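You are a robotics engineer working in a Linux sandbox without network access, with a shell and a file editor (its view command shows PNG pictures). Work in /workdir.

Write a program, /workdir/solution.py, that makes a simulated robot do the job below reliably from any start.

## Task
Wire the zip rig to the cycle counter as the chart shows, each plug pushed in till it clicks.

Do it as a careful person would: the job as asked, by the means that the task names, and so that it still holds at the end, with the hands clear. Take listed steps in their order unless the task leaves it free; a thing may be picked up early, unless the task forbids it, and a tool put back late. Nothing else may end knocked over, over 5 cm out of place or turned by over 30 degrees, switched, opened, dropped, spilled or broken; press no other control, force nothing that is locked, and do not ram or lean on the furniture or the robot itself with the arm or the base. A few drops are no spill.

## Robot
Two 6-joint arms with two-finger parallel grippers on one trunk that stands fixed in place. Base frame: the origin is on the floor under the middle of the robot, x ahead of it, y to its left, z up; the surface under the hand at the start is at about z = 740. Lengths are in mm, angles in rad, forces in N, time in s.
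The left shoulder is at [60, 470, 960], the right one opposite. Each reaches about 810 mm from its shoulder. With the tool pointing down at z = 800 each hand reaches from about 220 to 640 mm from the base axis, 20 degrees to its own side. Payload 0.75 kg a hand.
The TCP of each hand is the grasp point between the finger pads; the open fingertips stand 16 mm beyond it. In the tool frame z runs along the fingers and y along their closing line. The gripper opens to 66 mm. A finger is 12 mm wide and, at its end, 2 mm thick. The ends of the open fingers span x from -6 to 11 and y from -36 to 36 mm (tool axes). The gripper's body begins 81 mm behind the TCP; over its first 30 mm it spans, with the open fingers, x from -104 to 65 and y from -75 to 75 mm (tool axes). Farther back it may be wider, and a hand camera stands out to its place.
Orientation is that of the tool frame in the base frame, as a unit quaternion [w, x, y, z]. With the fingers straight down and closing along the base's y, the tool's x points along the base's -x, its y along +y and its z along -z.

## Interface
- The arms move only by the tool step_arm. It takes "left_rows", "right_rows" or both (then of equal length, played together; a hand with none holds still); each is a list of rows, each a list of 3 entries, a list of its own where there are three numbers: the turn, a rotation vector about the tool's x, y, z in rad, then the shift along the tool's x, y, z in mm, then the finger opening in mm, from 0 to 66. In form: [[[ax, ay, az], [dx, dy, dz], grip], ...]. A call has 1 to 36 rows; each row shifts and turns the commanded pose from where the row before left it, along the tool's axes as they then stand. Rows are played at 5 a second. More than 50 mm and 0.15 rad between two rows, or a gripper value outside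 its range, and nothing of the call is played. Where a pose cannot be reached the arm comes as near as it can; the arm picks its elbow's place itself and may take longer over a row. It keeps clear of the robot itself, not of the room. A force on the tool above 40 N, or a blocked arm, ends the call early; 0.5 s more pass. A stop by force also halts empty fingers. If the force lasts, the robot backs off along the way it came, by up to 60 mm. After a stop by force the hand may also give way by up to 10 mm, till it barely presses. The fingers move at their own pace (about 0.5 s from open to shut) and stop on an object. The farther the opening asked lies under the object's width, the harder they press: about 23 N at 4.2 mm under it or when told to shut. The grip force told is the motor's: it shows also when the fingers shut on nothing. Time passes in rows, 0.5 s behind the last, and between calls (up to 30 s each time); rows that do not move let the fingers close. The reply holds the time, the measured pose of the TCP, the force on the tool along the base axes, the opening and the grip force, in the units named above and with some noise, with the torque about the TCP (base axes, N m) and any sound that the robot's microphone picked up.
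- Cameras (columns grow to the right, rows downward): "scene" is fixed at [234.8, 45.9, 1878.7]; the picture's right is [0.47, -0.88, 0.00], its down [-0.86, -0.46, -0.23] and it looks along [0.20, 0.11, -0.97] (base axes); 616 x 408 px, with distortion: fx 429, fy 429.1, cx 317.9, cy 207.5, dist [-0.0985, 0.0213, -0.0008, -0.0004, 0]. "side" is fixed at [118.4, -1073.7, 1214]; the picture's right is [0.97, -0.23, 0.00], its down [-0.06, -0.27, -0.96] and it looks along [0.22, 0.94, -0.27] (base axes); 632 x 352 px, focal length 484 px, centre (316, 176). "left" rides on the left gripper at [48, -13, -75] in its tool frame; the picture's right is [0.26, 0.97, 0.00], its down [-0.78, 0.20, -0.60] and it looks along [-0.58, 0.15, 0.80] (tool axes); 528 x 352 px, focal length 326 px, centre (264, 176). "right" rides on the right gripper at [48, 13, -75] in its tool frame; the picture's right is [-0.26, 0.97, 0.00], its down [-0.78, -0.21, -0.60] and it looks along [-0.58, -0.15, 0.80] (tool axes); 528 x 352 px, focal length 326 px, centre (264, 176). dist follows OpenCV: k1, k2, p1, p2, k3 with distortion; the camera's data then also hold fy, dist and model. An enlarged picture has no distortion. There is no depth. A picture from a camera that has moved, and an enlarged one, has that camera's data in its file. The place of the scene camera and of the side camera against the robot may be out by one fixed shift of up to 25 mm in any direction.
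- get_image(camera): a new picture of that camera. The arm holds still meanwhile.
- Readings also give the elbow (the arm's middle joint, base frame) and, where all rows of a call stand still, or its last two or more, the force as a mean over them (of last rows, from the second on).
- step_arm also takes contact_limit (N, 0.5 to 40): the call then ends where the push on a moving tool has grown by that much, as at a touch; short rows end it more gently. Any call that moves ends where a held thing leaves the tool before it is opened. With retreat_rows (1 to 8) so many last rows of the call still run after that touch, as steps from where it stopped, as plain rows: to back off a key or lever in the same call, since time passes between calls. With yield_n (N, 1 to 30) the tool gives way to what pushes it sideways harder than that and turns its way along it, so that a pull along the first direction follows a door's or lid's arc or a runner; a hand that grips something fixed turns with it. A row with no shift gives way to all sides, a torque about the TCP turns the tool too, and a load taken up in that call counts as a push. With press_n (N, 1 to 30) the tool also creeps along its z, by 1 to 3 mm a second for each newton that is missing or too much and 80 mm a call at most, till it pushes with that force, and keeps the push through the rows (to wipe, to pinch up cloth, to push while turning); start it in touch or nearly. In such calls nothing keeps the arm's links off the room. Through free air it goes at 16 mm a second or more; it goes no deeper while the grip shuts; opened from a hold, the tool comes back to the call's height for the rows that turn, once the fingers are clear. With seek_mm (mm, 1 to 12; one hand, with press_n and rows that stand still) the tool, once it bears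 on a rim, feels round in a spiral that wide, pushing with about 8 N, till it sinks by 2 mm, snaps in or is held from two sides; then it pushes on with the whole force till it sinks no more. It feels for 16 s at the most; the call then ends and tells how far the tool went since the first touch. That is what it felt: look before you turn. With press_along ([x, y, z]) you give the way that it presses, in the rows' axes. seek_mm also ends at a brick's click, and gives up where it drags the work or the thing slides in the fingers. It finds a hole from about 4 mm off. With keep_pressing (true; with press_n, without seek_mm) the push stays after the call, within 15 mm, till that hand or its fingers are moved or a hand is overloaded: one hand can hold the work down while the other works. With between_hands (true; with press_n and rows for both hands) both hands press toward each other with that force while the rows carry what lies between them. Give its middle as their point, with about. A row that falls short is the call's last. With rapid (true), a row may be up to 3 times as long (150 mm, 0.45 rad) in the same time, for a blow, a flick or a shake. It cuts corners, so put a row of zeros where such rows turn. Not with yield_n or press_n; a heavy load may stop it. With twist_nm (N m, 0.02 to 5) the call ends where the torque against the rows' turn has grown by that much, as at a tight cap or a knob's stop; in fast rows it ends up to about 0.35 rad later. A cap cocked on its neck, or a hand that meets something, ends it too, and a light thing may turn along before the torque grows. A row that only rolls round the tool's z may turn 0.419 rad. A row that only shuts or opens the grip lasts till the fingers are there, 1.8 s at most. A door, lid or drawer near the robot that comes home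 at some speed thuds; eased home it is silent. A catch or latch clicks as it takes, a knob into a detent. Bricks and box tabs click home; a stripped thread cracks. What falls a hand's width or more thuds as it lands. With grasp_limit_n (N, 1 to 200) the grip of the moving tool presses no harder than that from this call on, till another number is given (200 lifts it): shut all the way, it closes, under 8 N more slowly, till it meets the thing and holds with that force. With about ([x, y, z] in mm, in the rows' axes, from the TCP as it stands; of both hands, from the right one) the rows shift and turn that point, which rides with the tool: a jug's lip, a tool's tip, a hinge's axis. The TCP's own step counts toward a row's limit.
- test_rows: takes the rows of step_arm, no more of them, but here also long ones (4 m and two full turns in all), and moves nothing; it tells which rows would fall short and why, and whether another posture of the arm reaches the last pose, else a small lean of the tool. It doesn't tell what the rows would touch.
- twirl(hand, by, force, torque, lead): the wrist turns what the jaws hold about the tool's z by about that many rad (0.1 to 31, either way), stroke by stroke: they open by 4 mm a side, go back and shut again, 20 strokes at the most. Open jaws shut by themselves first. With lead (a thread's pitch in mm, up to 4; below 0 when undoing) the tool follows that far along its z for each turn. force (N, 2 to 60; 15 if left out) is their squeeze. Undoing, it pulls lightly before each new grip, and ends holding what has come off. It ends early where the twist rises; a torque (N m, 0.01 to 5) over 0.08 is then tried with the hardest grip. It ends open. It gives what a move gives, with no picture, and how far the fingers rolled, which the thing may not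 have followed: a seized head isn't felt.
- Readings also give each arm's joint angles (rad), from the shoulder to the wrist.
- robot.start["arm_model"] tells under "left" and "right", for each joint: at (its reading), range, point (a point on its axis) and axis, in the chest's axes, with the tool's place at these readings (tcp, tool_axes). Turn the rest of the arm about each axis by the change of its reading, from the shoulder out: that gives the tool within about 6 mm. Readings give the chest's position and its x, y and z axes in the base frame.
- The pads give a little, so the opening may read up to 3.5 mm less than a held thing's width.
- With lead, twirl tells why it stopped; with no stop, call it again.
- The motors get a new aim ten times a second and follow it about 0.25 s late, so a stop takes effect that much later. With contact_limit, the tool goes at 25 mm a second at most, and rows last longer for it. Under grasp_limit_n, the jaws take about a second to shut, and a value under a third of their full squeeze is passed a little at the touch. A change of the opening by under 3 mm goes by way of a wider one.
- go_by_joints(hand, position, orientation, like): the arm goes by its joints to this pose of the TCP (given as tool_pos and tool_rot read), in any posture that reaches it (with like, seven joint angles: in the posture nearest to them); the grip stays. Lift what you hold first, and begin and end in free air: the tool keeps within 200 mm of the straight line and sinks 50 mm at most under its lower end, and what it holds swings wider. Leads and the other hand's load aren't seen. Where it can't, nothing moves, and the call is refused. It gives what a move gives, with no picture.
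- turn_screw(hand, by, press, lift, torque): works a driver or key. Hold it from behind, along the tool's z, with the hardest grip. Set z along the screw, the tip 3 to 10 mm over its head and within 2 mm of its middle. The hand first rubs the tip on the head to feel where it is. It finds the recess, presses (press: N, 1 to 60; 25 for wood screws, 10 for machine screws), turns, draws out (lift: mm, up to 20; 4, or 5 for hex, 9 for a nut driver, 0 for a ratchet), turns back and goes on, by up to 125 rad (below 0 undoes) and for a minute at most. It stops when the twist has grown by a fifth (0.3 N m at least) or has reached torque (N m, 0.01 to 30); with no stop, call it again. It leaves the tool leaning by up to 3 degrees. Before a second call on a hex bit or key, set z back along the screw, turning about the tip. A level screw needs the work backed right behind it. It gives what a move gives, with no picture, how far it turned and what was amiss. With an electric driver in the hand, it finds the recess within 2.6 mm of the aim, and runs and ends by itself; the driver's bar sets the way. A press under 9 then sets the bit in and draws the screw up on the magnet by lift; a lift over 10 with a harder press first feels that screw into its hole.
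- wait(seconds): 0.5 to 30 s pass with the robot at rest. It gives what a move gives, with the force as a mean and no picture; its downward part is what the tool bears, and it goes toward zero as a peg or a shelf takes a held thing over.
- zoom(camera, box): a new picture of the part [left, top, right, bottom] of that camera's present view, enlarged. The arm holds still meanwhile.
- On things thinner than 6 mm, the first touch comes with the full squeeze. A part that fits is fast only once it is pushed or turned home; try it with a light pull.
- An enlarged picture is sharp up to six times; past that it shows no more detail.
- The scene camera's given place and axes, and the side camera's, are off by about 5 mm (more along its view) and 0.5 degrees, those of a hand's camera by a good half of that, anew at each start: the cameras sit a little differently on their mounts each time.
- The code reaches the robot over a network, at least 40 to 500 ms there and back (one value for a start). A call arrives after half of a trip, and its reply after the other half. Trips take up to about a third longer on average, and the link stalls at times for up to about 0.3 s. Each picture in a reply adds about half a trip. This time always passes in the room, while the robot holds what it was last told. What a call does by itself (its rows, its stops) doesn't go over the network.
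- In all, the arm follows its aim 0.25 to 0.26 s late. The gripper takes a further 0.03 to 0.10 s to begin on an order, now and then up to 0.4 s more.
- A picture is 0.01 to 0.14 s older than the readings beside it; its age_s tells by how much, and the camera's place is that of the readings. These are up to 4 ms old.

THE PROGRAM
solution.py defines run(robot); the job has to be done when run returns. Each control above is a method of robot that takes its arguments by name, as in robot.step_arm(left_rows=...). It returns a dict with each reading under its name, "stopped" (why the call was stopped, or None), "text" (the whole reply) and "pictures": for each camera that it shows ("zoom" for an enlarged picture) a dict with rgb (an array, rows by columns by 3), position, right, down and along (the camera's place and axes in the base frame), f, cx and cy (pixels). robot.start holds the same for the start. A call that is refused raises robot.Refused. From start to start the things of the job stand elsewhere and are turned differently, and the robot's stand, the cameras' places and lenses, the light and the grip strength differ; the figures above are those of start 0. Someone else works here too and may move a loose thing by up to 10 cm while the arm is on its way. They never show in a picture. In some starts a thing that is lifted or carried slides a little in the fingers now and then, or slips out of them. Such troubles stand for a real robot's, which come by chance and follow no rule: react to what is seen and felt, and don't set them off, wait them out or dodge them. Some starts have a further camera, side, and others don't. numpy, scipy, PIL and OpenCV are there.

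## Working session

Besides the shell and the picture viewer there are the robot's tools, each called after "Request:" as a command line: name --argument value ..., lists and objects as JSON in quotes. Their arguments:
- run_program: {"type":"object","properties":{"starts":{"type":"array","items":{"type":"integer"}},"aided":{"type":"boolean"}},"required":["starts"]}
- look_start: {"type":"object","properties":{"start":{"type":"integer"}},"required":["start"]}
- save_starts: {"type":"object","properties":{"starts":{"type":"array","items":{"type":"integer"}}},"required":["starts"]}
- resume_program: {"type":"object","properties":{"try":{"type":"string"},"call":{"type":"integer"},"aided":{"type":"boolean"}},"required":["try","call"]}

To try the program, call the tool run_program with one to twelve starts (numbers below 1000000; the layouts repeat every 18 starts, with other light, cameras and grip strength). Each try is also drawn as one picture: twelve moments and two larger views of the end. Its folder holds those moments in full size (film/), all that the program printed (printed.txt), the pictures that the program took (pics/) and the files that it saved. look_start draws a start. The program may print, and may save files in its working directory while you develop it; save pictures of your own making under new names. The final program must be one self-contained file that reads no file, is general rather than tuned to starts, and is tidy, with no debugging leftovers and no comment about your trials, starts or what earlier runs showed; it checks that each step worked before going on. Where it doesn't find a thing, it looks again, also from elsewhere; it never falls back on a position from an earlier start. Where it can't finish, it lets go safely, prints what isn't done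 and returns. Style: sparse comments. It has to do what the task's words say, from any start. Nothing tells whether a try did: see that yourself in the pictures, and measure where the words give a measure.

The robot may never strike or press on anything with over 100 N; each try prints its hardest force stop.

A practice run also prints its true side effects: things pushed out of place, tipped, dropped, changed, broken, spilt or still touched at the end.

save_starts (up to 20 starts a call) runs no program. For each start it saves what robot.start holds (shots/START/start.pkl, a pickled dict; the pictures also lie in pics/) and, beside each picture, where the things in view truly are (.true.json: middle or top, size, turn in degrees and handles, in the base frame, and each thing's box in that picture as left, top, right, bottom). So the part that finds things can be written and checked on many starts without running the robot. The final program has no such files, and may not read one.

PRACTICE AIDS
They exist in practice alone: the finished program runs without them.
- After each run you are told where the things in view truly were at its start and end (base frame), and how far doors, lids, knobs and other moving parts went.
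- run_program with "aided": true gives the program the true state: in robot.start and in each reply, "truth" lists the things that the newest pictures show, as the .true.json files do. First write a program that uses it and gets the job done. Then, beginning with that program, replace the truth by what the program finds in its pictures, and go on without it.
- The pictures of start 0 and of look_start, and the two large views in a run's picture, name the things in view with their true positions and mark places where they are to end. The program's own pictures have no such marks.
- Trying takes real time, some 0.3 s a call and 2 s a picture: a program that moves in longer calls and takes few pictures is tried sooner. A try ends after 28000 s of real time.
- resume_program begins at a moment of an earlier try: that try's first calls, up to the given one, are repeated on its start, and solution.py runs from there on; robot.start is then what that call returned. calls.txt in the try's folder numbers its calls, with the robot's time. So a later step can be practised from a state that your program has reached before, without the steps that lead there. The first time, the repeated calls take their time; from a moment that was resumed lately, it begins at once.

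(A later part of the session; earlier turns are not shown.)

Request:
run_program --starts '[2,3,4,5,6,7,8,9,11,12,14,15]' --aided true

```text
start 2: the program ran to its end; ended at 1003 s after 815 calls; force stops 0; side effects: none; picture: runs/025_start2/film.png
truly, at the start (base frame, mm): red lead middle [333.0, 153.0, 743.0]; red plug middle [323.0, 483.0, 747.0], turned 2.0 degrees; red plug middle [339.0, -174.0, 747.0], turned 166.0 degrees; yellow lead middle [236.0, 162.0, 743.0]; yellow plug middle [229.0, 495.0, 747.0], turned 1.0 degrees; yellow plug middle [244.0, -171.0, 747.0], turned -179.0 degrees; green lead middle [473.0, 77.0, 743.0]; green plug middle [469.0, 409.0, 747.0], turned 0.0 degrees; green plug middle [475.0, -257.0, 747.0], turned -179.0 degrees; white lead middle [282.0, 65.0, 743.0]; white plug middle [308.0, 397.0, 747.0], turned -4.0 degrees; white plug middle [256.0, -267.0, 747.0], turned 176.0 degrees; orange lead middle [351.0, 135.0, 744.0]; orange plug middle [423.0, 455.0, 747.0], turned -6.0 degrees; orange plug middle [298.0, -183.0, 747.0], turned -173.0 degrees
truly, at the end (base frame, mm): red lead middle [370.0, 221.0, 756.0]; red plug middle [517.0, 425.0, 780.0], turned -90.0 degrees; red plug middle [517.0, 25.0, 780.0], turned -90.0 degrees; yellow lead middle [267.0, 239.0, 751.0]; yellow plug middle [232.0, 518.0, 747.0], turned -15.0 degrees; yellow plug middle [517.0, 115.0, 780.0], turned -89.0 degrees; green lead middle [372.0, 134.0, 754.0]; green plug middle [517.0, 335.0, 780.0], turned -90.0 degrees; green plug middle [517.0, -65.0, 780.0], turned -90.0 degrees; white lead middle [347.0, 165.0, 757.0]; white plug middle [517.0, 290.0, 780.0], turned -90.0 degrees; white plug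 middle [517.0, 70.0, 780.0], turned -90.0 degrees; orange lead middle [351.0, 121.0, 756.0]; orange plug middle [517.0, 245.0, 780.0], turned -90.0 degrees; orange plug middle [517.0, -20.0, 780.0], turned -90.0 degrees
 the plug
[632] == 1 yellow [229.7 505.8 746.8] 75 [521.5 375.3 780. ]
[638] grip left 0 [-170.  -15.] False 31.63 clutter 0.06
yellow plug: there is no place to lay the plug
[808]    in socket red [(np.float64(1.0), np.float64(30.1), np.float64(0.3), np.float64(1.0)), (np.float64(1.0), np.float64(29.8), np.float64(0.3), np.float64(1.1)), (np.float64(0.92), np.float64(28.8), np.float64(0.6), np.float64(2.2))]
[808]    in socket green [(np.float64(0.98), np.float64(28.9), np.float64(1.0), np.float64(0.7)), (np.float64(1.0), np.float64(29.4), np.float64(0.8), np.float64(0.2)), (np.float64(1.0), np.float64(28.7), np.float64(1.0), np.float64(0.7))]
[808]    in socket white [(np.float64(0.98), np.float64(28.8), np.float64(0.6), np.float64(0.2)), (np.float64(0.98), np.float64(28.5), np.float64(0.9), np.float64(0.2)), (np.float64(0.98), np.float64(28.1), np.float64(1.1), np.float64(0.3))]
[808]    in socket orange [(np.float64(1.0), np.float64(29.9), np.float64(0.5), np.float64(1.2)), (np.float64(0.99), np.float64(29.0), np.float64(0.7), np.float64(0.5)), (np.float64(1.0), np.float64(28.5), np.float64(1.0), np.float64(0.2))]
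[813]    in socket yellow [(np.float64(0.95), np.float64(30.6), np.float64(0.8), np.float64(0.8)), (np.float64(0.99), np.float64(30.1), np.float64(0.8), np.float64(1.0)), (np.float64(0.99), np.float64(29.7), np.float64(0.9), np.float64(1.7))]
[813]    in socket white [(np.float64(0.87), np.float64(30.3), np.float64(0.6), np.float64(1.2)), (np.float64(0.85), np.float64(30.0), np.float64(0.9), np.float64(0.9)), (np.float64(0.81), np.float64(29.9), np.float64(1.5), np.float64(1.4))]
[813]    in socket red [(np.float64(1.0), np.float64(30.3), np.float64(0.4), np.float64(0.7)), (np.float64(1.0), np.float64(29.7), np.float64(0.4), np.float64(1.2)), (np.float64(1.0), np.float64(29.3), np.float64(0.7), np.float64(1.2))]
[813]    in socket orange [(np.float64(0.99), np.float64(30.0), np.float64(0.3), np.float64(0.4)), (np.float64(1.0), np.float64(29.6), np.float64(0.5), np.float64(0.8)), (np.float64(1.0), np.float64(29.0), np.float64(1.0), np.float64(1.6))]
[813]    in socket green [(np.float64(1.0), np.float64(30.9), np.float64(0.8), np.float64(1.6)), (np.float64(0.99), np.float64(30.5), np.float64(0.7), np.float64(1.6)), (np.float64(1.0), np.float64(30.0), np.float64(0.7), np.float64(1.4))]
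Not done: the yellow lead isn't in socket 2 from the left on the left box.
seated [True, False, True, True, True, True, True, True, True, True] cpu 34.957755547

start 3: the program ran to its end; ended at 787 s after 590 calls; force stops 0; side effects: none; picture: runs/025_start3/film.png
truly, at the start (base frame, mm): red lead middle [341.0, 213.0, 743.0]; red plug middle [345.0, 546.0, 747.0], turned -1.0 degrees; red plug middle [336.0, -120.0, 747.0], turned 179.0 degrees; yellow lead middle [244.0, 58.0, 743.0]; yellow plug middle [277.0, 390.0, 747.0], turned -7.0 degrees; yellow plug middle [215.0, -274.0, 747.0], turned 173.0 degrees; green lead middle [361.0, 100.0, 743.0]; green plug middle [388.0, 432.0, 747.0], turned -5.0 degrees; green plug middle [333.0, -232.0, 747.0], turned 175.0 degrees; white lead middle [239.0, 189.0, 743.0]; white plug middle [266.0, 521.0, 747.0], turned -5.0 degrees; white plug middle [211.0, -143.0, 747.0], turned 176.0 degrees; orange lead middle [499.0, 77.0, 743.0]; orange plug middle [458.0, 408.0, 747.0], turned 7.0 degrees; orange plug middle [542.0, -253.0, 747.0], turned -173.0 degrees
truly, at the end (base frame, mm): red lead middle [370.0, 224.0, 756.0]; red plug middle [517.0, 425.0, 780.0], turned -90.0 degrees; red plug middle [517.0, 25.0, 780.0], turned -90.0 degrees; yellow lead middle [350.0, 235.0, 760.0]; yellow plug middle [517.0, 380.0, 780.0], turned -89.0 degrees; yellow plug middle [517.0, 115.0, 780.0], turned -90.0 degrees; green lead middle [369.0, 133.0, 756.0]; green plug middle [517.0, 335.0, 780.0], turned -90.0 degrees; green plug middle [517.0, -65.0, 780.0], turned -90.0 degrees; white lead middle [348.0, 194.0, 757.0]; white plug middle [517.0, 290.0, 780.0], turned -90.0 degrees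; white plug middle [517.0, 70.0, 780.0], turned -90.0 degrees; orange lead middle [357.0, 87.0, 754.0]; orange plug middle [516.0, 245.0, 780.0], turned -90.0 degrees; orange plug middle [517.0, -20.0, 780.0], turned -90.0 degrees
 red [(np.float64(0.98), np.float64(29.0), np.float64(0.2), np.float64(0.7)), (np.float64(0.98), np.float64(28.7), np.float64(0.3), np.float64(1.0)), (np.float64(0.99), np.float64(28.5), np.float64(0.6), np.float64(1.0))]
[583]    in socket yellow [(np.float64(0.99), np.float64(28.7), np.float64(0.1), np.float64(0.8)), (np.float64(0.99), np.float64(28.3), np.float64(0.2), np.float64(1.4)), (np.float64(1.0), np.float64(28.1), np.float64(0.7), np.float64(1.4))]
[583]    in socket green [(np.float64(1.0), np.float64(28.8), np.float64(0.1), np.float64(0.3)), (np.float64(0.99), np.float64(28.4), np.float64(0.3), np.float64(0.4)), (np.float64(0.99), np.float64(27.6), np.float64(0.9), np.float64(1.1))]
[583]    in socket white [(np.float64(0.98), np.float64(28.6), np.float64(0.2), np.float64(0.3)), (np.float64(0.96), np.float64(28.3), np.float64(0.5), np.float64(0.6)), (np.float64(0.94), np.float64(27.9), np.float64(1.0), np.float64(0.8))]
[583]    in socket orange [(np.float64(0.99), np.float64(28.1), np.float64(0.4), np.float64(0.6)), (np.float64(0.99), np.float64(27.8), np.float64(0.6), np.float64(0.3)), (np.float64(1.0), np.float64(27.5), np.float64(0.9), np.float64(0.3))]
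[588]    in socket yellow [(np.float64(1.0), np.float64(30.0), np.float64(0.6), np.float64(1.1)), (np.float64(1.0), np.float64(29.7), np.float64(0.5), np.float64(1.1)), (np.float64(1.0), np.float64(29.5), np.float64(0.6), np.float64(1.4))]
[588]    in socket white [(np.float64(0.88), np.float64(29.9), np.float64(0.3), np.float64(0.1)), (np.float64(0.89), np.float64(29.6), np.float64(0.5), np.float64(0.2)), (np.float64(0.78), np.float64(28.4), np.float64(0.9), np.float64(0.9))]
[588]    in socket red [(np.float64(1.0), np.float64(30.2), np.float64(0.2), np.float64(0.7)), (np.float64(1.0), np.float64(29.7), np.float64(0.3), np.float64(0.9)), (np.float64(0.98), np.float64(29.1), np.float64(0.8), np.float64(0.9))]
[588]    in socket orange [(np.float64(0.99), np.float64(29.4), np.float64(0.4), np.float64(0.2)), (np.float64(0.99), np.float64(29.1), np.float64(0.7), np.float64(0.1)), (np.float64(0.98), np.float64(28.6), np.float64(1.1), np.float64(1.2))]
[588]    in socket green [(np.float64(1.0), np.float64(30.3), np.float64(0.5), np.float64(0.8)), (np.float64(1.0), np.float64(30.0), np.float64(0.4), np.float64(0.9)), (np.float64(1.0), np.float64(29.7), np.float64(0.5), np.float64(1.1))]
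All ten plugs are home.
seated [True, True, True, True, True, True, True, True, True, True] cpu 23.258405517

start 4: the program ran to its end; ended at 662 s after 498 calls; force stops 0; side effects: none; picture: runs/025_start4/film.png
truly, at the start (base frame, mm): red lead middle [333.0, 97.0, 743.0]; red plug middle [335.0, 430.0, 747.0], turned 0.0 degrees; red plug middle [331.0, -236.0, 747.0], turned 180.0 degrees; yellow lead middle [258.0, -94.0, 743.0]; yellow plug middle [226.0, 237.0, 747.0], turned 6.0 degrees; yellow plug middle [291.0, -425.0, 747.0], turned -174.0 degrees; green lead middle [356.0, -94.0, 743.0]; green plug middle [366.0, 238.0, 747.0], turned -2.0 degrees; green plug middle [346.0, -427.0, 747.0], turned 178.0 degrees; white lead middle [276.0, 12.0, 743.0]; white plug middle [257.0, 344.0, 747.0], turned 3.0 degrees; white plug middle [295.0, -320.0, 747.0], turned -177.0 degrees; orange lead middle [457.0, -58.0, 743.0]; orange plug middle [416.0, 272.0, 747.0], turned 7.0 degrees; orange plug middle [499.0, -388.0, 747.0], turned -173.0 degrees
truly, at the end (base frame, mm): red lead middle [372.0, 65.0, 755.0]; red plug middle [517.0, 275.0, 780.0], turned -89.0 degrees; red plug middle [517.0, -125.0, 780.0], turned -90.0 degrees; yellow lead middle [349.0, 99.0, 757.0]; yellow plug middle [517.0, 230.0, 780.0], turned -90.0 degrees; yellow plug middle [517.0, -35.0, 780.0], turned -91.0 degrees; green lead middle [370.0, -14.0, 755.0]; green plug middle [517.0, 185.0, 780.0], turned -90.0 degrees; green plug middle [517.0, -215.0, 780.0], turned -91.0 degrees; white lead middle [345.0, 28.0, 756.0]; white plug middle [517.0, 140.0, 780.0], turned -90.0 degrees; white plug middle [517.0, -80.0, 780.0], turned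 -90.0 degrees; orange lead middle [361.0, 5.0, 755.0]; orange plug middle [517.0, 95.0, 780.0], turned -90.0 degrees; orange plug middle [517.0, -170.0, 780.0], turned -90.0 degrees
socket red [(np.float64(1.0), np.float64(30.3), np.float64(0.3), np.float64(1.6)), (np.float64(1.0), np.float64(29.9), np.float64(0.3), np.float64(1.8)), (np.float64(1.0), np.float64(29.5), np.float64(0.5), np.float64(1.7))]
[490]    in socket yellow [(np.float64(1.0), np.float64(29.1), np.float64(0.4), np.float64(0.1)), (np.float64(0.99), np.float64(28.7), np.float64(0.8), np.float64(0.1)), (np.float64(1.0), np.float64(28.3), np.float64(1.1), np.float64(0.4))]
[490]    in socket green [(np.float64(0.97), np.float64(29.2), np.float64(0.6), np.float64(1.3)), (np.float64(1.0), np.float64(29.6), np.float64(0.3), np.float64(0.8)), (np.float64(0.99), np.float64(29.1), np.float64(0.6), np.float64(0.8))]
[490]    in socket white [(np.float64(0.96), np.float64(29.1), np.float64(0.6), np.float64(1.6)), (np.float64(0.97), np.float64(28.6), np.float64(0.9), np.float64(1.1)), (np.float64(0.95), np.float64(28.0), np.float64(1.1), np.float64(0.2))]
[490]    in socket orange [(np.float64(1.0), np.float64(29.9), np.float64(0.5), np.float64(1.4)), (np.float64(1.0), np.float64(28.7), np.float64(0.9), np.float64(0.1)), (np.float64(1.0), np.float64(28.3), np.float64(1.1), np.float64(0.5))]
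[496]    in socket yellow [(np.float64(0.99), np.float64(29.5), np.float64(0.1), np.float64(0.6)), (np.float64(1.0), np.float64(29.2), np.float64(0.4), np.float64(0.7)), (np.float64(0.99), np.float64(29.0), np.float64(0.7), np.float64(0.7))]
[496]    in socket white [(np.float64(0.9), np.float64(29.6), np.float64(0.4), np.float64(0.7)), (np.float64(0.89), np.float64(29.2), np.float64(0.7), np.float64(0.5)), (np.float64(0.77), np.float64(28.8), np.float64(1.1), np.float64(0.5))]
[496]    in socket red [(np.float64(1.0), np.float64(29.7), np.float64(0.2), np.float64(0.7)), (np.float64(1.0), np.float64(29.1), np.float64(0.4), np.float64(0.7)), (np.float64(1.0), np.float64(28.6), np.float64(0.7), np.float64(0.9))]
[496]    in socket orange [(np.float64(0.99), np.float64(29.4), np.float64(0.4), np.float64(0.6)), (np.float64(0.99), np.float64(29.1), np.float64(0.7), np.float64(0.4)), (np.float64(0.95), np.float64(28.3), np.float64(1.2), np.float64(0.8))]
[496]    in socket green [(np.float64(1.0), np.float64(30.2), np.float64(0.2), np.float64(0.7)), (np.float64(1.0), np.float64(29.8), np.float64(0.3), np.float64(0.9)), (np.float64(1.0), np.float64(29.4), np.float64(0.7), np.float64(1.1))]
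All ten plugs are home.
seated [True, True, True, True, True, True, True, True, True, True] cpu 19.724602907

start 5: the program ran to its end; ended at 828 s after 582 calls; force stops 0; side effects: none; picture: runs/025_start5/film.png
truly, at the start (base frame, mm): red lead middle [338.0, 122.0, 743.0]; red plug middle [326.0, 455.0, 747.0], turned 2.0 degrees; red plug middle [351.0, -210.0, 747.0], turned -178.0 degrees; yellow lead middle [221.0, 46.0, 743.0]; yellow plug middle [242.0, 378.0, 747.0], turned -4.0 degrees; yellow plug middle [201.0, -286.0, 747.0], turned 176.0 degrees; green lead middle [371.0, 119.0, 745.0]; green plug middle [371.0, 448.0, 747.0], turned 1.0 degrees; green plug middle [423.0, -204.0, 747.0], turned -172.0 degrees; white lead middle [397.0, -40.0, 743.0]; white plug middle [462.0, 286.0, 747.0], turned -12.0 degrees; white plug middle [339.0, -368.0, 747.0], turned 170.0 degrees; orange lead middle [468.0, 44.0, 743.0]; orange plug middle [439.0, 376.0, 747.0], turned 5.0 degrees; orange plug middle [497.0, -288.0, 747.0], turned -175.0 degrees
truly, at the end (base frame, mm): red lead middle [383.0, 98.0, 758.0]; red plug middle [517.0, 325.0, 780.0], turned -90.0 degrees; red plug middle [517.0, -75.0, 780.0], turned -90.0 degrees; yellow lead middle [350.0, 150.0, 757.0]; yellow plug middle [517.0, 280.0, 780.0], turned -90.0 degrees; yellow plug middle [517.0, 15.0, 780.0], turned -91.0 degrees; green lead middle [372.0, 30.0, 753.0]; green plug middle [517.0, 235.0, 780.0], turned -90.0 degrees; green plug middle [517.0, -165.0, 780.0], turned -90.0 degrees; white lead middle [369.0, 39.0, 755.0]; white plug middle [517.0, 190.0, 780.0], turned -90.0 degrees; white plug middle [517.0, -30.0, 780.0], turned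 -90.0 degrees; orange lead middle [434.0, 39.0, 756.0]; orange plug middle [517.0, 145.0, 780.0], turned -90.0 degrees; orange plug middle [517.0, -120.0, 780.0], turned -90.0 degrees
ket red [(np.float64(0.96), np.float64(29.3), np.float64(0.2), np.float64(0.5)), (np.float64(0.98), np.float64(29.0), np.float64(0.5), np.float64(0.4)), (np.float64(1.0), np.float64(28.8), np.float64(0.7), np.float64(0.6))]
[574]    in socket yellow [(np.float64(0.99), np.float64(28.7), np.float64(0.4), np.float64(0.7)), (np.float64(0.98), np.float64(28.3), np.float64(0.6), np.float64(0.7)), (np.float64(0.93), np.float64(27.9), np.float64(1.2), np.float64(1.7))]
[574]    in socket green [(np.float64(0.99), np.float64(28.8), np.float64(0.8), np.float64(0.3)), (np.float64(1.0), np.float64(29.3), np.float64(0.5), np.float64(0.1)), (np.float64(1.0), np.float64(28.4), np.float64(1.0), np.float64(0.8))]
[574]    in socket white [(np.float64(0.91), np.float64(28.8), np.float64(0.7), np.float64(0.4)), (np.float64(0.91), np.float64(28.4), np.float64(0.9), np.float64(0.5)), (np.float64(0.95), np.float64(28.0), np.float64(1.2), np.float64(0.5))]
[574]    in socket orange [(np.float64(1.0), np.float64(29.5), np.float64(0.6), np.float64(0.4)), (np.float64(0.99), np.float64(28.4), np.float64(1.0), np.float64(0.7)), (np.float64(1.0), np.float64(28.1), np.float64(1.3), np.float64(0.4))]
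[580]    in socket yellow [(np.float64(1.0), np.float64(29.7), np.float64(0.6), np.float64(1.7)), (np.float64(0.99), np.float64(29.3), np.float64(0.5), np.float64(0.8)), (np.float64(0.95), np.float64(28.9), np.float64(1.5), np.float64(1.1))]
[580]    in socket white [(np.float64(0.85), np.float64(29.5), np.float64(0.2), np.float64(0.7)), (np.float64(0.88), np.float64(29.0), np.float64(0.5), np.float64(0.4)), (np.float64(0.85), np.float64(28.4), np.float64(1.3), np.float64(0.4))]
[580]    in socket red [(np.float64(1.0), np.float64(29.6), np.float64(0.4), np.float64(1.9)), (np.float64(1.0), np.float64(29.4), np.float64(0.5), np.float64(1.0)), (np.float64(1.0), np.float64(29.0), np.float64(0.6), np.float64(1.1))]
[580]    in socket orange [(np.float64(1.0), np.float64(29.6), np.float64(0.5), np.float64(0.7)), (np.float64(1.0), np.float64(29.2), np.float64(0.8), np.float64(0.4)), (np.float64(0.95), np.float64(28.5), np.float64(1.1), np.float64(1.4))]
[580]    in socket green [(np.float64(1.0), np.float64(30.2), np.float64(0.3), np.float64(1.1)), (np.float64(1.0), np.float64(29.8), np.float64(0.3), np.float64(1.3)), (np.float64(1.0), np.float64(29.4), np.float64(0.7), np.float64(1.0))]
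All ten plugs are home.
seated [True, True, True, True, True, True, True, True, True, True] cpu 24.031844511

start 6: the program ran to its end; ended at 714 s after 557 calls; force stops 0; side effects: none; picture: runs/025_start6/film.png
truly, at the start (base frame, mm): red lead middle [387.0, 198.0, 744.0]; red plug middle [374.0, 530.0, 747.0], turned 2.0 degrees; red plug middle [397.0, -133.0, 747.0], turned -174.0 degrees; yellow lead middle [330.0, 87.0, 743.0]; yellow plug middle [318.0, 420.0, 747.0], turned 2.0 degrees; yellow plug middle [344.0, -245.0, 747.0], turned -177.0 degrees; green lead middle [523.0, 126.0, 743.0]; green plug middle [518.0, 459.0, 747.0], turned 1.0 degrees; green plug middle [528.0, -207.0, 747.0], turned -179.0 degrees; white lead middle [346.0, 205.0, 743.0]; white plug middle [343.0, 538.0, 747.0], turned 0.0 degrees; white plug middle [366.0, -127.0, 747.0], turned -172.0 degrees; orange lead middle [398.0, 89.0, 743.0]; orange plug middle [364.0, 416.0, 747.0], turned -4.0 degrees; orange plug middle [420.0, -238.0, 747.0], turned 173.0 degrees
truly, at the end (base frame, mm): red lead middle [420.0, 223.0, 756.0]; red plug middle [567.0, 425.0, 780.0], turned -90.0 degrees; red plug middle [567.0, 25.0, 780.0], turned -90.0 degrees; yellow lead middle [399.0, 249.0, 757.0]; yellow plug middle [567.0, 380.0, 780.0], turned -90.0 degrees; yellow plug middle [567.0, 115.0, 780.0], turned -90.0 degrees; green lead middle [422.0, 140.0, 755.0]; green plug middle [567.0, 335.0, 780.0], turned -90.0 degrees; green plug middle [567.0, -65.0, 780.0], turned -90.0 degrees; white lead middle [395.0, 179.0, 757.0]; white plug middle [567.0, 290.0, 780.0], turned -90.0 degrees; white plug middle [567.0, 70.0, 780.0], turned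 -90.0 degrees; orange lead middle [402.0, 112.0, 756.0]; orange plug middle [567.0, 245.0, 780.0], turned -90.0 degrees; orange plug middle [567.0, -20.0, 780.0], turned -90.0 degrees
ket red [(np.float64(1.0), np.float64(29.7), np.float64(0.2), np.float64(1.2)), (np.float64(0.99), np.float64(29.5), np.float64(0.1), np.float64(1.4)), (np.float64(1.0), np.float64(29.1), np.float64(0.4), np.float64(1.3))]
[550]    in socket yellow [(np.float64(0.99), np.float64(28.9), np.float64(0.2), np.float64(0.6)), (np.float64(0.98), np.float64(28.6), np.float64(0.4), np.float64(0.6)), (np.float64(0.92), np.float64(28.3), np.float64(1.1), np.float64(0.9))]
[550]    in socket green [(np.float64(0.99), np.float64(29.2), np.float64(0.3), np.float64(0.4)), (np.float64(0.99), np.float64(28.7), np.float64(0.7), np.float64(0.2)), (np.float64(0.98), np.float64(28.3), np.float64(1.1), np.float64(0.2))]
[550]    in socket white [(np.float64(0.98), np.float64(28.9), np.float64(0.3), np.float64(0.1)), (np.float64(0.99), np.float64(28.6), np.float64(0.6), np.float64(0.1)), (np.float64(0.99), np.float64(28.3), np.float64(1.0), np.float64(1.3))]
[550]    in socket orange [(np.float64(1.0), np.float64(29.4), np.float64(0.5), np.float64(0.7)), (np.float64(1.0), np.float64(28.6), np.float64(0.8), np.float64(0.1)), (np.float64(1.0), np.float64(28.0), np.float64(1.2), np.float64(0.1))]
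[555]    in socket yellow [(np.float64(1.0), np.float64(30.4), np.float64(0.5), np.float64(1.5)), (np.float64(1.0), np.float64(30.3), np.float64(0.5), np.float64(1.8)), (np.float64(1.0), np.float64(29.7), np.float64(0.5), np.float64(2.7))]
[555]    in socket white [(np.float64(0.98), np.float64(29.6), np.float64(0.6), np.float64(0.6)), (np.float64(0.98), np.float64(29.4), np.float64(0.7), np.float64(0.8)), (np.float64(0.98), np.float64(29.1), np.float64(0.8), np.float64(0.8))]
[555]    in socket red [(np.float64(1.0), np.float64(29.4), np.float64(0.4), np.float64(1.4)), (np.float64(1.0), np.float64(29.1), np.float64(0.6), np.float64(1.5)), (np.float64(1.0), np.float64(28.9), np.float64(0.8), np.float64(1.1))]
[555]    in socket orange [(np.float64(1.0), np.float64(28.9), np.float64(0.3), np.float64(0.1)), (np.float64(1.0), np.float64(28.7), np.float64(0.5), np.float64(0.2)), (np.float64(1.0), np.float64(28.4), np.float64(0.9), np.float64(1.1))]
[555]    in socket green [(np.float64(0.99), np.float64(29.1), np.float64(0.2), np.float64(0.3)), (np.float64(0.99), np.float64(28.9), np.float64(0.4), np.float64(0.4)), (np.float64(0.93), np.float64(28.2), np.float64(1.0), np.float64(1.7))]
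All ten plugs are home.
seated [True, True, True, True, True, True, True, True, True, True] cpu 20.184796876

start 7: the program ran to its end; ended at 888 s after 829 calls; force stops 1, the hardest at 40 N; side effects: none; picture: runs/025_start7/film.png
truly, at the start (base frame, mm): red lead middle [448.0, 186.0, 743.0]; red plug middle [423.0, 518.0, 747.0], turned 5.0 degrees; red plug middle [475.0, -146.0, 747.0], turned -176.0 degrees; yellow lead middle [228.0, 87.0, 743.0]; yellow plug middle [203.0, 419.0, 747.0], turned 4.0 degrees; yellow plug middle [254.0, -245.0, 747.0], turned -176.0 degrees; green lead middle [423.0, -34.0, 743.0]; green plug middle [367.0, 294.0, 747.0], turned 10.0 degrees; green plug middle [479.0, -363.0, 747.0], turned -170.0 degrees; white lead middle [338.0, 101.0, 743.0]; white plug middle [321.0, 434.0, 747.0], turned 3.0 degrees; white plug middle [355.0, -231.0, 747.0], turned -177.0 degrees; orange lead middle [493.0, 10.0, 743.0]; orange plug middle [498.0, 339.0, 747.0], turned -12.0 degrees; orange plug middle [536.0, -320.0, 747.0], turned -171.0 degrees
truly, at the end (base frame, mm): red lead middle [416.0, 142.0, 749.0]; red plug middle [517.0, 325.0, 780.0], turned -90.0 degrees; red plug middle [469.0, -160.0, 747.0], turned 176.0 degrees; yellow lead middle [350.0, 149.0, 756.0]; yellow plug middle [517.0, 280.0, 780.0], turned -90.0 degrees; yellow plug middle [517.0, 15.0, 780.0], turned -89.0 degrees; green lead middle [369.0, 29.0, 755.0]; green plug middle [516.0, 235.0, 780.0], turned -89.0 degrees; green plug middle [516.0, -165.0, 780.0], turned -90.0 degrees; white lead middle [345.0, 78.0, 757.0]; white plug middle [517.0, 190.0, 780.0], turned -90.0 degrees; white plug middle [517.0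, -30.0, 780.0], turned -91.0 degrees; orange lead middle [355.0, 40.0, 753.0]; orange plug middle [517.0, 145.0, 780.0], turned -90.0 degrees; orange plug middle [517.0, -120.0, 780.0], turned -90.0 degrees
1, the hardest at 40 N
[822]    in socket red [(np.float64(0.98), np.float64(29.8), np.float64(0.6), np.float64(1.3)), (np.float64(0.99), np.float64(29.4), np.float64(0.5), np.float64(1.3)), (np.float64(0.93), np.float64(28.7), np.float64(0.8), np.float64(1.8))]
[822]    in socket yellow [(np.float64(0.98), np.float64(28.9), np.float64(0.4), np.float64(1.4)), (np.float64(0.98), np.float64(28.7), np.float64(0.3), np.float64(1.6)), (np.float64(1.0), np.float64(28.1), np.float64(0.8), np.float64(1.6))]
[822]    in socket green [(np.float64(0.99), np.float64(28.1), np.float64(0.6), np.float64(1.0)), (np.float64(0.99), np.float64(27.8), np.float64(0.9), np.float64(1.2)), (np.float64(0.98), np.float64(27.8), np.float64(0.9), np.float64(1.0))]
[822]    in socket white [(np.float64(0.94), np.float64(29.1), np.float64(0.4), np.float64(0.9)), (np.float64(0.94), np.float64(28.8), np.float64(0.4), np.float64(0.9)), (np.float64(0.95), np.float64(28.4), np.float64(0.7), np.float64(1.2))]
[822]    in socket orange [(np.float64(1.0), np.float64(29.3), np.float64(0.7), np.float64(0.1)), (np.float64(1.0), np.float64(28.8), np.float64(0.9), np.float64(0.2)), (np.float64(1.0), np.float64(28.5), np.float64(1.1), np.float64(0.4))]
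   [823] >> stops so far: 1, the hardest at 40 N
   [826] >> stops so far: 1, the hardest at 40 N
[827]    in socket yellow [(np.float64(0.98), np.float64(30.3), np.float64(0.4), np.float64(1.6)), (np.float64(1.0), np.float64(30.0), np.float64(0.1), np.float64(1.7)), (np.float64(0.96), np.float64(29.3), np.float64(1.2), np.float64(1.3))]
[827]    in socket white [(np.float64(0.9), np.float64(29.9), np.float64(0.5), np.float64(1.1)), (np.float64(0.89), np.float64(29.6), np.float64(0.7), np.float64(0.9)), (np.float64(0.76), np.float64(28.7), np.float64(1.1), np.float64(0.3))]
[827]    in socket orange [(np.float64(0.99), np.float64(29.6), np.float64(0.5), np.float64(0.2)), (np.float64(0.99), np.float64(29.2), np.float64(0.8), np.float64(0.1)), (np.float64(0.94), np.float64(27.8), np.float64(1.0), np.float64(1.5))]
[827]    in socket green [(np.float64(1.0), np.float64(29.7), np.float64(0.2), np.float64(0.8)), (np.float64(1.0), np.float64(29.4), np.float64(0.2), np.float64(1.1)), (np.float64(1.0), np.float64(29.0), np.float64(0.5), np.float64(0.9))]
   [828] >> stops so far: 1, the hardest at 40 N
Not done: the red lead isn't in socket 3 from the left on the right box.
seated [True, True, True, True, True, True, True, False, True, True] cpu 34.046391321

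start 8: the program ran to its end; ended at 762 s after 562 calls; force stops 0; side effects: none; picture: runs/025_start8/film.png
truly, at the start (base frame, mm): red lead middle [408.0, 0.0, 743.0]; red plug middle [345.0, 322.0, 747.0], turned 7.0 degrees; red plug middle [473.0, -321.0, 747.0], turned -179.0 degrees; yellow lead middle [264.0, -17.0, 743.0]; yellow plug middle [227.0, 314.0, 747.0], turned 7.0 degrees; yellow plug middle [303.0, -348.0, 747.0], turned -173.0 degrees; green lead middle [502.0, 34.0, 743.0]; green plug middle [488.0, 366.0, 747.0], turned 2.0 degrees; green plug middle [515.0, -299.0, 747.0], turned -178.0 degrees; white lead middle [290.0, 146.0, 743.0]; white plug middle [279.0, 479.0, 747.0], turned 2.0 degrees; white plug middle [301.0, -187.0, 747.0], turned -178.0 degrees; orange lead middle [403.0, 114.0, 744.0]; orange plug middle [380.0, 445.0, 747.0], turned 5.0 degrees; orange plug middle [442.0, -215.0, 747.0], turned -167.0 degrees
truly, at the end (base frame, mm): red lead middle [371.0, 111.0, 755.0]; red plug middle [516.0, 325.0, 780.0], turned -89.0 degrees; red plug middle [517.0, -75.0, 780.0], turned -90.0 degrees; yellow lead middle [349.0, 149.0, 757.0]; yellow plug middle [517.0, 280.0, 780.0], turned -90.0 degrees; yellow plug middle [517.0, 15.0, 780.0], turned -90.0 degrees; green lead middle [372.0, 44.0, 757.0]; green plug middle [517.0, 235.0, 780.0], turned -90.0 degrees; green plug middle [517.0, -165.0, 780.0], turned -91.0 degrees; white lead middle [345.0, 82.0, 756.0]; white plug middle [517.0, 190.0, 780.0], turned -90.0 degrees; white plug middle [517.0, -30.0, 780.0], turned -90.0 degrees; orange lead middle [353.0, 15.0, 755.0]; orange plug middle [516.0, 145.0, 780.0], turned -90.0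 degrees; orange plug middle [517.0, -120.0, 780.0], turned -90.0 degrees
 red [(np.float64(0.99), np.float64(29.0), np.float64(0.5), np.float64(0.5)), (np.float64(1.0), np.float64(28.8), np.float64(0.5), np.float64(0.6)), (np.float64(1.0), np.float64(28.5), np.float64(0.8), np.float64(0.8))]
[554]    in socket yellow [(np.float64(0.99), np.float64(28.8), np.float64(0.4), np.float64(0.8)), (np.float64(0.99), np.float64(28.6), np.float64(0.4), np.float64(1.0)), (np.float64(0.98), np.float64(28.1), np.float64(0.8), np.float64(0.9))]
[554]    in socket green [(np.float64(0.98), np.float64(28.8), np.float64(0.8), np.float64(0.1)), (np.float64(0.99), np.float64(29.3), np.float64(0.5), np.float64(0.4)), (np.float64(0.99), np.float64(28.8), np.float64(0.8), np.float64(0.3))]
[554]    in socket white [(np.float64(0.99), np.float64(29.0), np.float64(0.2), np.float64(0.9)), (np.float64(0.99), np.float64(28.6), np.float64(0.4), np.float64(0.9)), (np.float64(0.89), np.float64(28.2), np.float64(1.1), np.float64(1.0))]
[554]    in socket orange [(np.float64(1.0), np.float64(28.6), np.float64(0.3), np.float64(0.4)), (np.float64(1.0), np.float64(28.3), np.float64(0.6), np.float64(0.2)), (np.float64(1.0), np.float64(28.0), np.float64(0.9), np.float64(0.2))]
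[560]    in socket yellow [(np.float64(0.9), np.float64(30.0), np.float64(0.3), np.float64(0.4)), (np.float64(0.95), np.float64(29.4), np.float64(0.3), np.float64(1.2)), (np.float64(1.0), np.float64(28.8), np.float64(0.7), np.float64(0.9))]
[560]    in socket white [(np.float64(0.91), np.float64(29.1), np.float64(0.3), np.float64(0.7)), (np.float64(0.91), np.float64(28.7), np.float64(0.6), np.float64(0.6)), (np.float64(0.93), np.float64(28.4), np.float64(0.9), np.float64(0.5))]
[560]    in socket red [(np.float64(1.0), np.float64(28.9), np.float64(0.6), np.float64(1.1)), (np.float64(1.0), np.float64(28.6), np.float64(0.9), np.float64(1.1)), (np.float64(1.0), np.float64(28.4), np.float64(0.9), np.float64(1.0))]
[560]    in socket orange [(np.float64(0.99), np.float64(29.1), np.float64(0.3), np.float64(0.2)), (np.float64(1.0), np.float64(28.7), np.float64(0.7), np.float64(0.2)), (np.float64(0.95), np.float64(27.8), np.float64(1.2), np.float64(1.4))]
[560]    in socket green [(np.float64(0.98), np.float64(29.9), np.float64(0.3), np.float64(1.2)), (np.float64(0.96), np.float64(29.6), np.float64(0.2), np.float64(1.3)), (np.float64(0.99), np.float64(29.0), np.float64(0.6), np.float64(1.1))]
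All ten plugs are home.
seated [True, True, True, True, True, True, True, True, True, True] cpu 22.424231479

start 9: the program ran to its end; ended at 897 s after 645 calls; force stops 0; side effects: none; picture: runs/025_start9/film.png
truly, at the start (base frame, mm): red lead middle [402.0, 150.0, 743.0]; red plug middle [407.0, 483.0, 747.0], turned -1.0 degrees; red plug middle [398.0, -183.0, 747.0], turned 179.0 degrees; yellow lead middle [257.0, 112.0, 743.0]; yellow plug middle [257.0, 445.0, 747.0], turned 0.0 degrees; yellow plug middle [259.0, -221.0, 747.0], turned -180.0 degrees; green lead middle [546.0, 135.0, 743.0]; green plug middle [539.0, 467.0, 747.0], turned -1.0 degrees; green plug middle [520.0, -195.0, 747.0], turned 171.0 degrees; white lead middle [374.0, 49.0, 743.0]; white plug middle [367.0, 382.0, 747.0], turned 1.0 degrees; white plug middle [382.0, -284.0, 747.0], turned -179.0 degrees; orange lead middle [542.0, 226.0, 744.0]; orange plug middle [570.0, 555.0, 747.0], turned -2.0 degrees; orange plug middle [512.0, -100.0, 747.0], turned -173.0 degrees
truly, at the end (base frame, mm): red lead middle [421.0, 211.0, 757.0]; red plug middle [567.0, 425.0, 780.0], turned -90.0 degrees; red plug middle [567.0, 25.0, 780.0], turned -90.0 degrees; yellow lead middle [398.0, 242.0, 757.0]; yellow plug middle [567.0, 380.0, 780.0], turned -90.0 degrees; yellow plug middle [566.0, 115.0, 780.0], turned -89.0 degrees; green lead middle [424.0, 148.0, 752.0]; green plug middle [567.0, 335.0, 780.0], turned -90.0 degrees; green plug middle [567.0, -65.0, 780.0], turned -90.0 degrees; white lead middle [399.0, 192.0, 758.0]; white plug middle [567.0, 290.0, 780.0], turned -90.0 degrees; white plug middle [567.0, 70.0, 780.0], turned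 -90.0 degrees; orange lead middle [414.0, 133.0, 756.0]; orange plug middle [567.0, 245.0, 780.0], turned -90.0 degrees; orange plug middle [567.0, -20.0, 780.0], turned -90.0 degrees
et red [(np.float64(0.99), np.float64(30.0), np.float64(0.2), np.float64(0.6)), (np.float64(0.98), np.float64(29.7), np.float64(0.3), np.float64(0.6)), (np.float64(0.85), np.float64(28.8), np.float64(0.8), np.float64(1.7))]
[638]    in socket yellow [(np.float64(1.0), np.float64(29.3), np.float64(0.4), np.float64(0.6)), (np.float64(1.0), np.float64(29.0), np.float64(0.6), np.float64(0.7)), (np.float64(1.0), np.float64(28.8), np.float64(0.6), np.float64(1.6))]
[638]    in socket green [(np.float64(1.0), np.float64(29.0), np.float64(0.8), np.float64(0.5)), (np.float64(1.0), np.float64(28.7), np.float64(1.2), np.float64(0.5)), (np.float64(0.99), np.float64(29.0), np.float64(0.8), np.float64(0.4))]
[638]    in socket white [(np.float64(0.98), np.float64(29.3), np.float64(0.3), np.float64(0.7)), (np.float64(0.98), np.float64(29.1), np.float64(0.4), np.float64(0.9)), (np.float64(0.84), np.float64(28.6), np.float64(1.2), np.float64(0.6))]
[638]    in socket orange [(np.float64(1.0), np.float64(29.4), np.float64(0.2), np.float64(0.2)), (np.float64(1.0), np.float64(29.1), np.float64(0.5), np.float64(0.1)), (np.float64(1.0), np.float64(28.8), np.float64(0.8), np.float64(0.3))]
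[643]    in socket yellow [(np.float64(0.86), np.float64(30.2), np.float64(0.5), np.float64(2.7)), (np.float64(0.86), np.float64(30.0), np.float64(0.3), np.float64(3.2)), (np.float64(0.31), np.float64(15.6), np.float64(1.5), np.float64(2.5))]
[643]    in socket white [(np.float64(0.65), np.float64(30.4), np.float64(0.2), np.float64(0.8)), (np.float64(0.71), np.float64(29.8), np.float64(0.3), np.float64(0.8)), (np.float64(0.75), np.float64(29.3), np.float64(0.7), np.float64(0.6))]
[643]    in socket red [(np.float64(0.95), np.float64(30.3), np.float64(0.2), np.float64(1.4)), (np.float64(0.95), np.float64(29.9), np.float64(0.1), np.float64(1.2)), (np.float64(0.93), np.float64(29.2), np.float64(1.1), np.float64(0.7))]
[643]    in socket orange [(np.float64(1.0), np.float64(29.7), np.float64(0.4), np.float64(0.5)), (np.float64(1.0), np.float64(29.4), np.float64(0.7), np.float64(0.5)), (np.float64(0.94), np.float64(28.7), np.float64(0.9), np.float64(1.6))]
[643]    in socket green [(np.float64(1.0), np.float64(29.1), np.float64(0.5), np.float64(0.6)), (np.float64(1.0), np.float64(28.8), np.float64(0.8), np.float64(0.3)), (np.float64(0.9), np.float64(27.7), np.float64(1.2), np.float64(1.2))]
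All ten plugs are home.
seated [True, True, True, True, True, True, True, True, True, True] cpu 23.679529716

start 11: the program ran to its end; ended at 764 s after 553 calls; force stops 0; side effects: none; picture: runs/025_start11/film.png
truly, at the start (base frame, mm): red lead middle [328.0, 0.0, 744.0]; red plug middle [396.0, 322.0, 747.0], turned -18.0 degrees; red plug middle [307.0, -329.0, 747.0], turned 176.0 degrees; yellow lead middle [226.0, 83.0, 743.0]; yellow plug middle [211.0, 416.0, 747.0], turned 3.0 degrees; yellow plug middle [242.0, -249.0, 747.0], turned -177.0 degrees; green lead middle [356.0, 89.0, 743.0]; green plug middle [345.0, 419.0, 747.0], turned 0.0 degrees; green plug middle [325.0, -240.0, 747.0], turned 176.0 degrees; white lead middle [284.0, 116.0, 743.0]; white plug middle [287.0, 449.0, 747.0], turned -1.0 degrees; white plug middle [281.0, -217.0, 747.0], turned 179.0 degrees; orange lead middle [485.0, 71.0, 743.0]; orange plug middle [453.0, 403.0, 747.0], turned 6.0 degrees; orange plug middle [519.0, -260.0, 747.0], turned -174.0 degrees
truly, at the end (base frame, mm): red lead middle [375.0, 159.0, 755.0]; red plug middle [517.0, 375.0, 780.0], turned -90.0 degrees; red plug middle [517.0, -25.0, 780.0], turned -90.0 degrees; yellow lead middle [350.0, 187.0, 757.0]; yellow plug middle [517.0, 330.0, 780.0], turned -89.0 degrees; yellow plug middle [517.0, 65.0, 780.0], turned -90.0 degrees; green lead middle [374.0, 96.0, 754.0]; green plug middle [517.0, 285.0, 780.0], turned -89.0 degrees; green plug middle [517.0, -115.0, 780.0], turned -90.0 degrees; white lead middle [346.0, 125.0, 756.0]; white plug middle [517.0, 240.0, 780.0], turned -90.0 degrees; white plug middle [517.0, 20.0, 780.0], turned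 -90.0 degrees; orange lead middle [359.0, 101.0, 755.0]; orange plug middle [517.0, 195.0, 780.0], turned -90.0 degrees; orange plug middle [517.0, -70.0, 780.0], turned -90.0 degrees
et red [(np.float64(0.98), np.float64(29.6), np.float64(0.3), np.float64(1.1)), (np.float64(0.98), np.float64(29.3), np.float64(0.1), np.float64(1.2)), (np.float64(0.98), np.float64(28.8), np.float64(0.6), np.float64(1.2))]
[545]    in socket yellow [(np.float64(1.0), np.float64(29.0), np.float64(0.4), np.float64(0.7)), (np.float64(1.0), np.float64(28.7), np.float64(0.5), np.float64(0.8)), (np.float64(0.93), np.float64(28.3), np.float64(1.1), np.float64(1.7))]
[545]    in socket green [(np.float64(0.99), np.float64(28.8), np.float64(1.0), np.float64(1.0)), (np.float64(0.99), np.float64(29.0), np.float64(0.8), np.float64(0.5)), (np.float64(0.98), np.float64(28.4), np.float64(1.0), np.float64(1.5))]
[545]    in socket white [(np.float64(0.98), np.float64(28.5), np.float64(0.4), np.float64(0.3)), (np.float64(0.99), np.float64(28.2), np.float64(0.7), np.float64(0.3)), (np.float64(0.99), np.float64(27.8), np.float64(1.0), np.float64(0.3))]
[545]    in socket orange [(np.float64(1.0), np.float64(28.8), np.float64(0.3), np.float64(0.3)), (np.float64(1.0), np.float64(28.6), np.float64(0.6), np.float64(0.1)), (np.float64(1.0), np.float64(28.2), np.float64(0.9), np.float64(0.2))]
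[551]    in socket yellow [(np.float64(1.0), np.float64(29.9), np.float64(0.3), np.float64(0.7)), (np.float64(0.99), np.float64(29.7), np.float64(0.2), np.float64(1.0)), (np.float64(0.93), np.float64(28.3), np.float64(0.5), np.float64(1.3))]
[551]    in socket white [(np.float64(0.9), np.float64(29.8), np.float64(0.1), np.float64(0.2)), (np.float64(0.89), np.float64(29.5), np.float64(0.5), np.float64(0.2)), (np.float64(0.77), np.float64(28.3), np.float64(0.8), np.float64(0.9))]
[551]    in socket red [(np.float64(1.0), np.float64(29.8), np.float64(0.6), np.float64(1.5)), (np.float64(1.0), np.float64(29.6), np.float64(0.7), np.float64(0.7)), (np.float64(1.0), np.float64(29.5), np.float64(0.6), np.float64(1.6))]
[551]    in socket orange [(np.float64(0.99), np.float64(29.4), np.float64(0.3), np.float64(0.2)), (np.float64(0.99), np.float64(29.0), np.float64(0.7), np.float64(0.3)), (np.float64(0.96), np.float64(28.3), np.float64(1.0), np.float64(1.3))]
[551]    in socket green [(np.float64(1.0), np.float64(30.2), np.float64(0.3), np.float64(0.5)), (np.float64(1.0), np.float64(29.9), np.float64(0.4), np.float64(0.6)), (np.float64(1.0), np.float64(29.6), np.float64(0.7), np.float64(0.7))]
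All ten plugs are home.
seated [True, True, True, True, True, True, True, True, True, True] cpu 21.862911441

start 12: the program ran to its end; ended at 1709 s after 1215 calls; force stops 1, the hardest at 40 N; side effects: none; picture: runs/025_start12/film.png
truly, at the start (base frame, mm): red lead middle [395.0, -57.0, 744.0]; red plug middle [336.0, 262.0, 747.0], turned -3.0 degrees; red plug middle [461.0, -375.0, 747.0], turned -178.0 degrees; yellow lead middle [285.0, 171.0, 743.0]; yellow plug middle [317.0, 503.0, 747.0], turned -5.0 degrees; yellow plug middle [255.0, -160.0, 747.0], turned 175.0 degrees; green lead middle [441.0, 1.0, 746.0]; green plug middle [303.0, 296.0, 751.0], turned 36.0 degrees; green plug middle [511.0, -323.0, 747.0], turned -169.0 degrees; white lead middle [401.0, 137.0, 743.0]; white plug middle [397.0, 470.0, 747.0], turned 3.0 degrees; white plug middle [376.0, -194.0, 747.0], turned 171.0 degrees; orange lead middle [434.0, 53.0, 743.0]; orange plug middle [447.0, 385.0, 747.0], turned -3.0 degrees; orange plug middle [410.0, -278.0, 747.0], turned 169.0 degrees
truly, at the end (base frame, mm): red lead middle [368.0, 114.0, 756.0]; red plug middle [513.0, 325.0, 780.0], turned -89.0 degrees; red plug middle [516.0, -75.0, 780.0], turned -90.0 degrees; yellow lead middle [260.0, 180.0, 748.0]; yellow plug middle [517.0, 280.0, 780.0], turned -90.0 degrees; yellow plug middle [217.0, -88.0, 747.0], turned -159.0 degrees; green lead middle [410.0, 76.0, 753.0]; green plug middle [498.0, 233.0, 747.0], turned 150.0 degrees; green plug middle [517.0, -165.0, 780.0], turned -90.0 degrees; white lead middle [348.0, 87.0, 754.0]; white plug middle [517.0, 190.0, 780.0], turned -89.0 degrees; white plug middle [517.0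, -30.0, 780.0], turned -90.0 degrees; orange lead middle [381.0, 68.0, 755.0]; orange plug middle [517.0, 145.0, 780.0], turned -90.0 degrees; orange plug middle [516.0, -120.0, 780.0], turned -122.0 degrees
  [1190] >> stops so far: 1, the hardest at 40 N
   [1193] >> stops so far: 1, the hardest at 40 N
   [1196] >> stops so far: 1, the hardest at 40 N
   [1199] >> stops so far: 1, the hardest at 40 N
   [1202] >> stops so far: 1, the hardest at 40 N
   [1204] >> stops so far: 1, the hardest at 40 N
   [1207] >> stops so far: 1, the hardest at 40 N
[1208]    in socket yellow [(np.float64(0.98), np.float64(29.5), np.float64(0.1), np.float64(1.0)), (np.float64(0.99), np.float64(29.2), np.float64(0.2), np.float64(1.2)), (np.float64(0.95), np.float64(28.6), np.float64(1.0), np.float64(1.5))]
[1208]    in socket white [(np.float64(1.0), np.float64(29.5), np.float64(0.2), np.float64(0.5)), (np.float64(0.99), np.float64(29.1), np.float64(0.4), np.float64(0.6)), (np.float64(0.99), np.float64(28.7), np.float64(0.8), np.float64(0.6))]
[1208]    in socket orange [(np.float64(1.0), np.float64(29.9), np.float64(0.7), np.float64(0.5)), (np.float64(0.99), np.float64(29.3), np.float64(1.0), np.float64(0.8)), (np.float64(1.0), np.float64(29.0), np.float64(1.2), np.float64(0.6))]
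   [1209] >> stops so far: 1, the hardest at 40 N
   [1212] >> stops so far: 1, the hardest at 40 N
[1213]    in socket white [(np.float64(0.85), np.float64(29.5), np.float64(0.3), np.float64(0.8)), (np.float64(0.86), np.float64(29.2), np.float64(0.6), np.float64(0.6)), (np.float64(0.85), np.float64(29.3), np.float64(1.5), np.float64(1.2))]
[1213]    in socket red [(np.float64(1.0), np.float64(28.5), np.float64(0.5), np.float64(1.5)), (np.float64(1.0), np.float64(28.5), np.float64(0.5), np.float64(0.8)), (np.float64(1.0), np.float64(28.2), np.float64(0.8), np.float64(1.0))]
[1213]    in socket orange [(np.float64(1.0), np.float64(28.5), np.float64(0.4), np.float64(0.8)), (np.float64(1.0), np.float64(28.3), np.float64(0.6), np.float64(0.9)), (np.float64(0.96), np.float64(28.0), np.float64(0.9), np.float64(1.3))]
[1213]    in socket green [(np.float64(1.0), np.float64(29.8), np.float64(0.6), np.float64(1.1)), (np.float64(1.0), np.float64(29.3), np.float64(0.6), np.float64(1.0)), (np.float64(1.0), np.float64(29.0), np.float64(0.8), np.float64(0.9))]
   [1214] >> stops so far: 1, the hardest at 40 N
Not done: the red lead isn't in socket 1 from the left on the left box.
Not done: the green lead isn't in socket 3 from the left on the left box.
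Not done: the yellow lead isn't in socket 1 from the left on the right box.
seated [False, True, False, True, True, False, True, True, True, True] cpu 58.767732374

start 14: the program ran to its end; ended at 703 s after 519 calls; force stops 0; side effects: none; picture: runs/025_start14/film.png
truly, at the start (base frame, mm): red lead middle [280.0, 23.0, 745.0]; red plug middle [299.0, 345.0, 747.0], turned -17.0 degrees; red plug middle [301.0, -303.0, 747.0], turned 175.0 degrees; yellow lead middle [247.0, 98.0, 743.0]; yellow plug middle [256.0, 431.0, 747.0], turned -2.0 degrees; yellow plug middle [239.0, -235.0, 747.0], turned 178.0 degrees; green lead middle [436.0, 232.0, 743.0]; green plug middle [420.0, 563.0, 747.0], turned 5.0 degrees; green plug middle [464.0, -99.0, 747.0], turned -176.0 degrees; white lead middle [314.0, 141.0, 743.0]; white plug middle [321.0, 472.0, 747.0], turned -1.0 degrees; white plug middle [258.0, -183.0, 747.0], turned 164.0 degrees; orange lead middle [442.0, 58.0, 744.0]; orange plug middle [458.0, 390.0, 747.0], turned -2.0 degrees; orange plug middle [431.0, -275.0, 747.0], turned 178.0 degrees
truly, at the end (base frame, mm): red lead middle [369.0, 172.0, 757.0]; red plug middle [517.0, 375.0, 780.0], turned -90.0 degrees; red plug middle [516.0, -25.0, 780.0], turned -90.0 degrees; yellow lead middle [350.0, 188.0, 758.0]; yellow plug middle [517.0, 330.0, 780.0], turned -90.0 degrees; yellow plug middle [517.0, 65.0, 780.0], turned -90.0 degrees; green lead middle [371.0, 90.0, 755.0]; green plug middle [517.0, 285.0, 780.0], turned -90.0 degrees; green plug middle [517.0, -115.0, 780.0], turned -91.0 degrees; white lead middle [345.0, 129.0, 757.0]; white plug middle [517.0, 240.0, 780.0], turned -90.0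 degrees; white plug middle [517.0, 20.0, 780.0], turned -90.0 degrees; orange lead middle [351.0, 58.0, 755.0]; orange plug middle [517.0, 195.0, 780.0], turned -90.0 degrees; orange plug middle [517.0, -70.0, 780.0], turned -90.0 degrees
n socket red [(np.float64(1.0), np.float64(29.8), np.float64(0.1), np.float64(0.5)), (np.float64(1.0), np.float64(29.5), np.float64(0.3), np.float64(0.6)), (np.float64(1.0), np.float64(29.2), np.float64(0.6), np.float64(0.6))]
[511]    in socket yellow [(np.float64(0.99), np.float64(29.1), np.float64(0.2), np.float64(0.5)), (np.float64(0.98), np.float64(28.8), np.float64(0.4), np.float64(0.3)), (np.float64(0.94), np.float64(28.5), np.float64(1.1), np.float64(0.7))]
[511]    in socket green [(np.float64(1.0), np.float64(28.9), np.float64(0.9), np.float64(0.4)), (np.float64(1.0), np.float64(28.6), np.float64(1.2), np.float64(0.4)), (np.float64(0.98), np.float64(28.8), np.float64(1.0), np.float64(0.2))]
[511]    in socket white [(np.float64(0.98), np.float64(29.0), np.float64(0.2), np.float64(0.2)), (np.float64(0.96), np.float64(28.8), np.float64(0.5), np.float64(0.0)), (np.float64(0.88), np.float64(28.1), np.float64(0.9), np.float64(0.9))]
[511]    in socket orange [(np.float64(1.0), np.float64(29.3), np.float64(0.4), np.float64(0.3)), (np.float64(1.0), np.float64(28.9), np.float64(0.6), np.float64(0.2)), (np.float64(1.0), np.float64(28.5), np.float64(1.0), np.float64(0.1))]
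[517]    in socket yellow [(np.float64(1.0), np.float64(30.1), np.float64(0.4), np.float64(0.9)), (np.float64(1.0), np.float64(29.6), np.float64(0.2), np.float64(1.3)), (np.float64(0.98), np.float64(28.3), np.float64(0.6), np.float64(1.1))]
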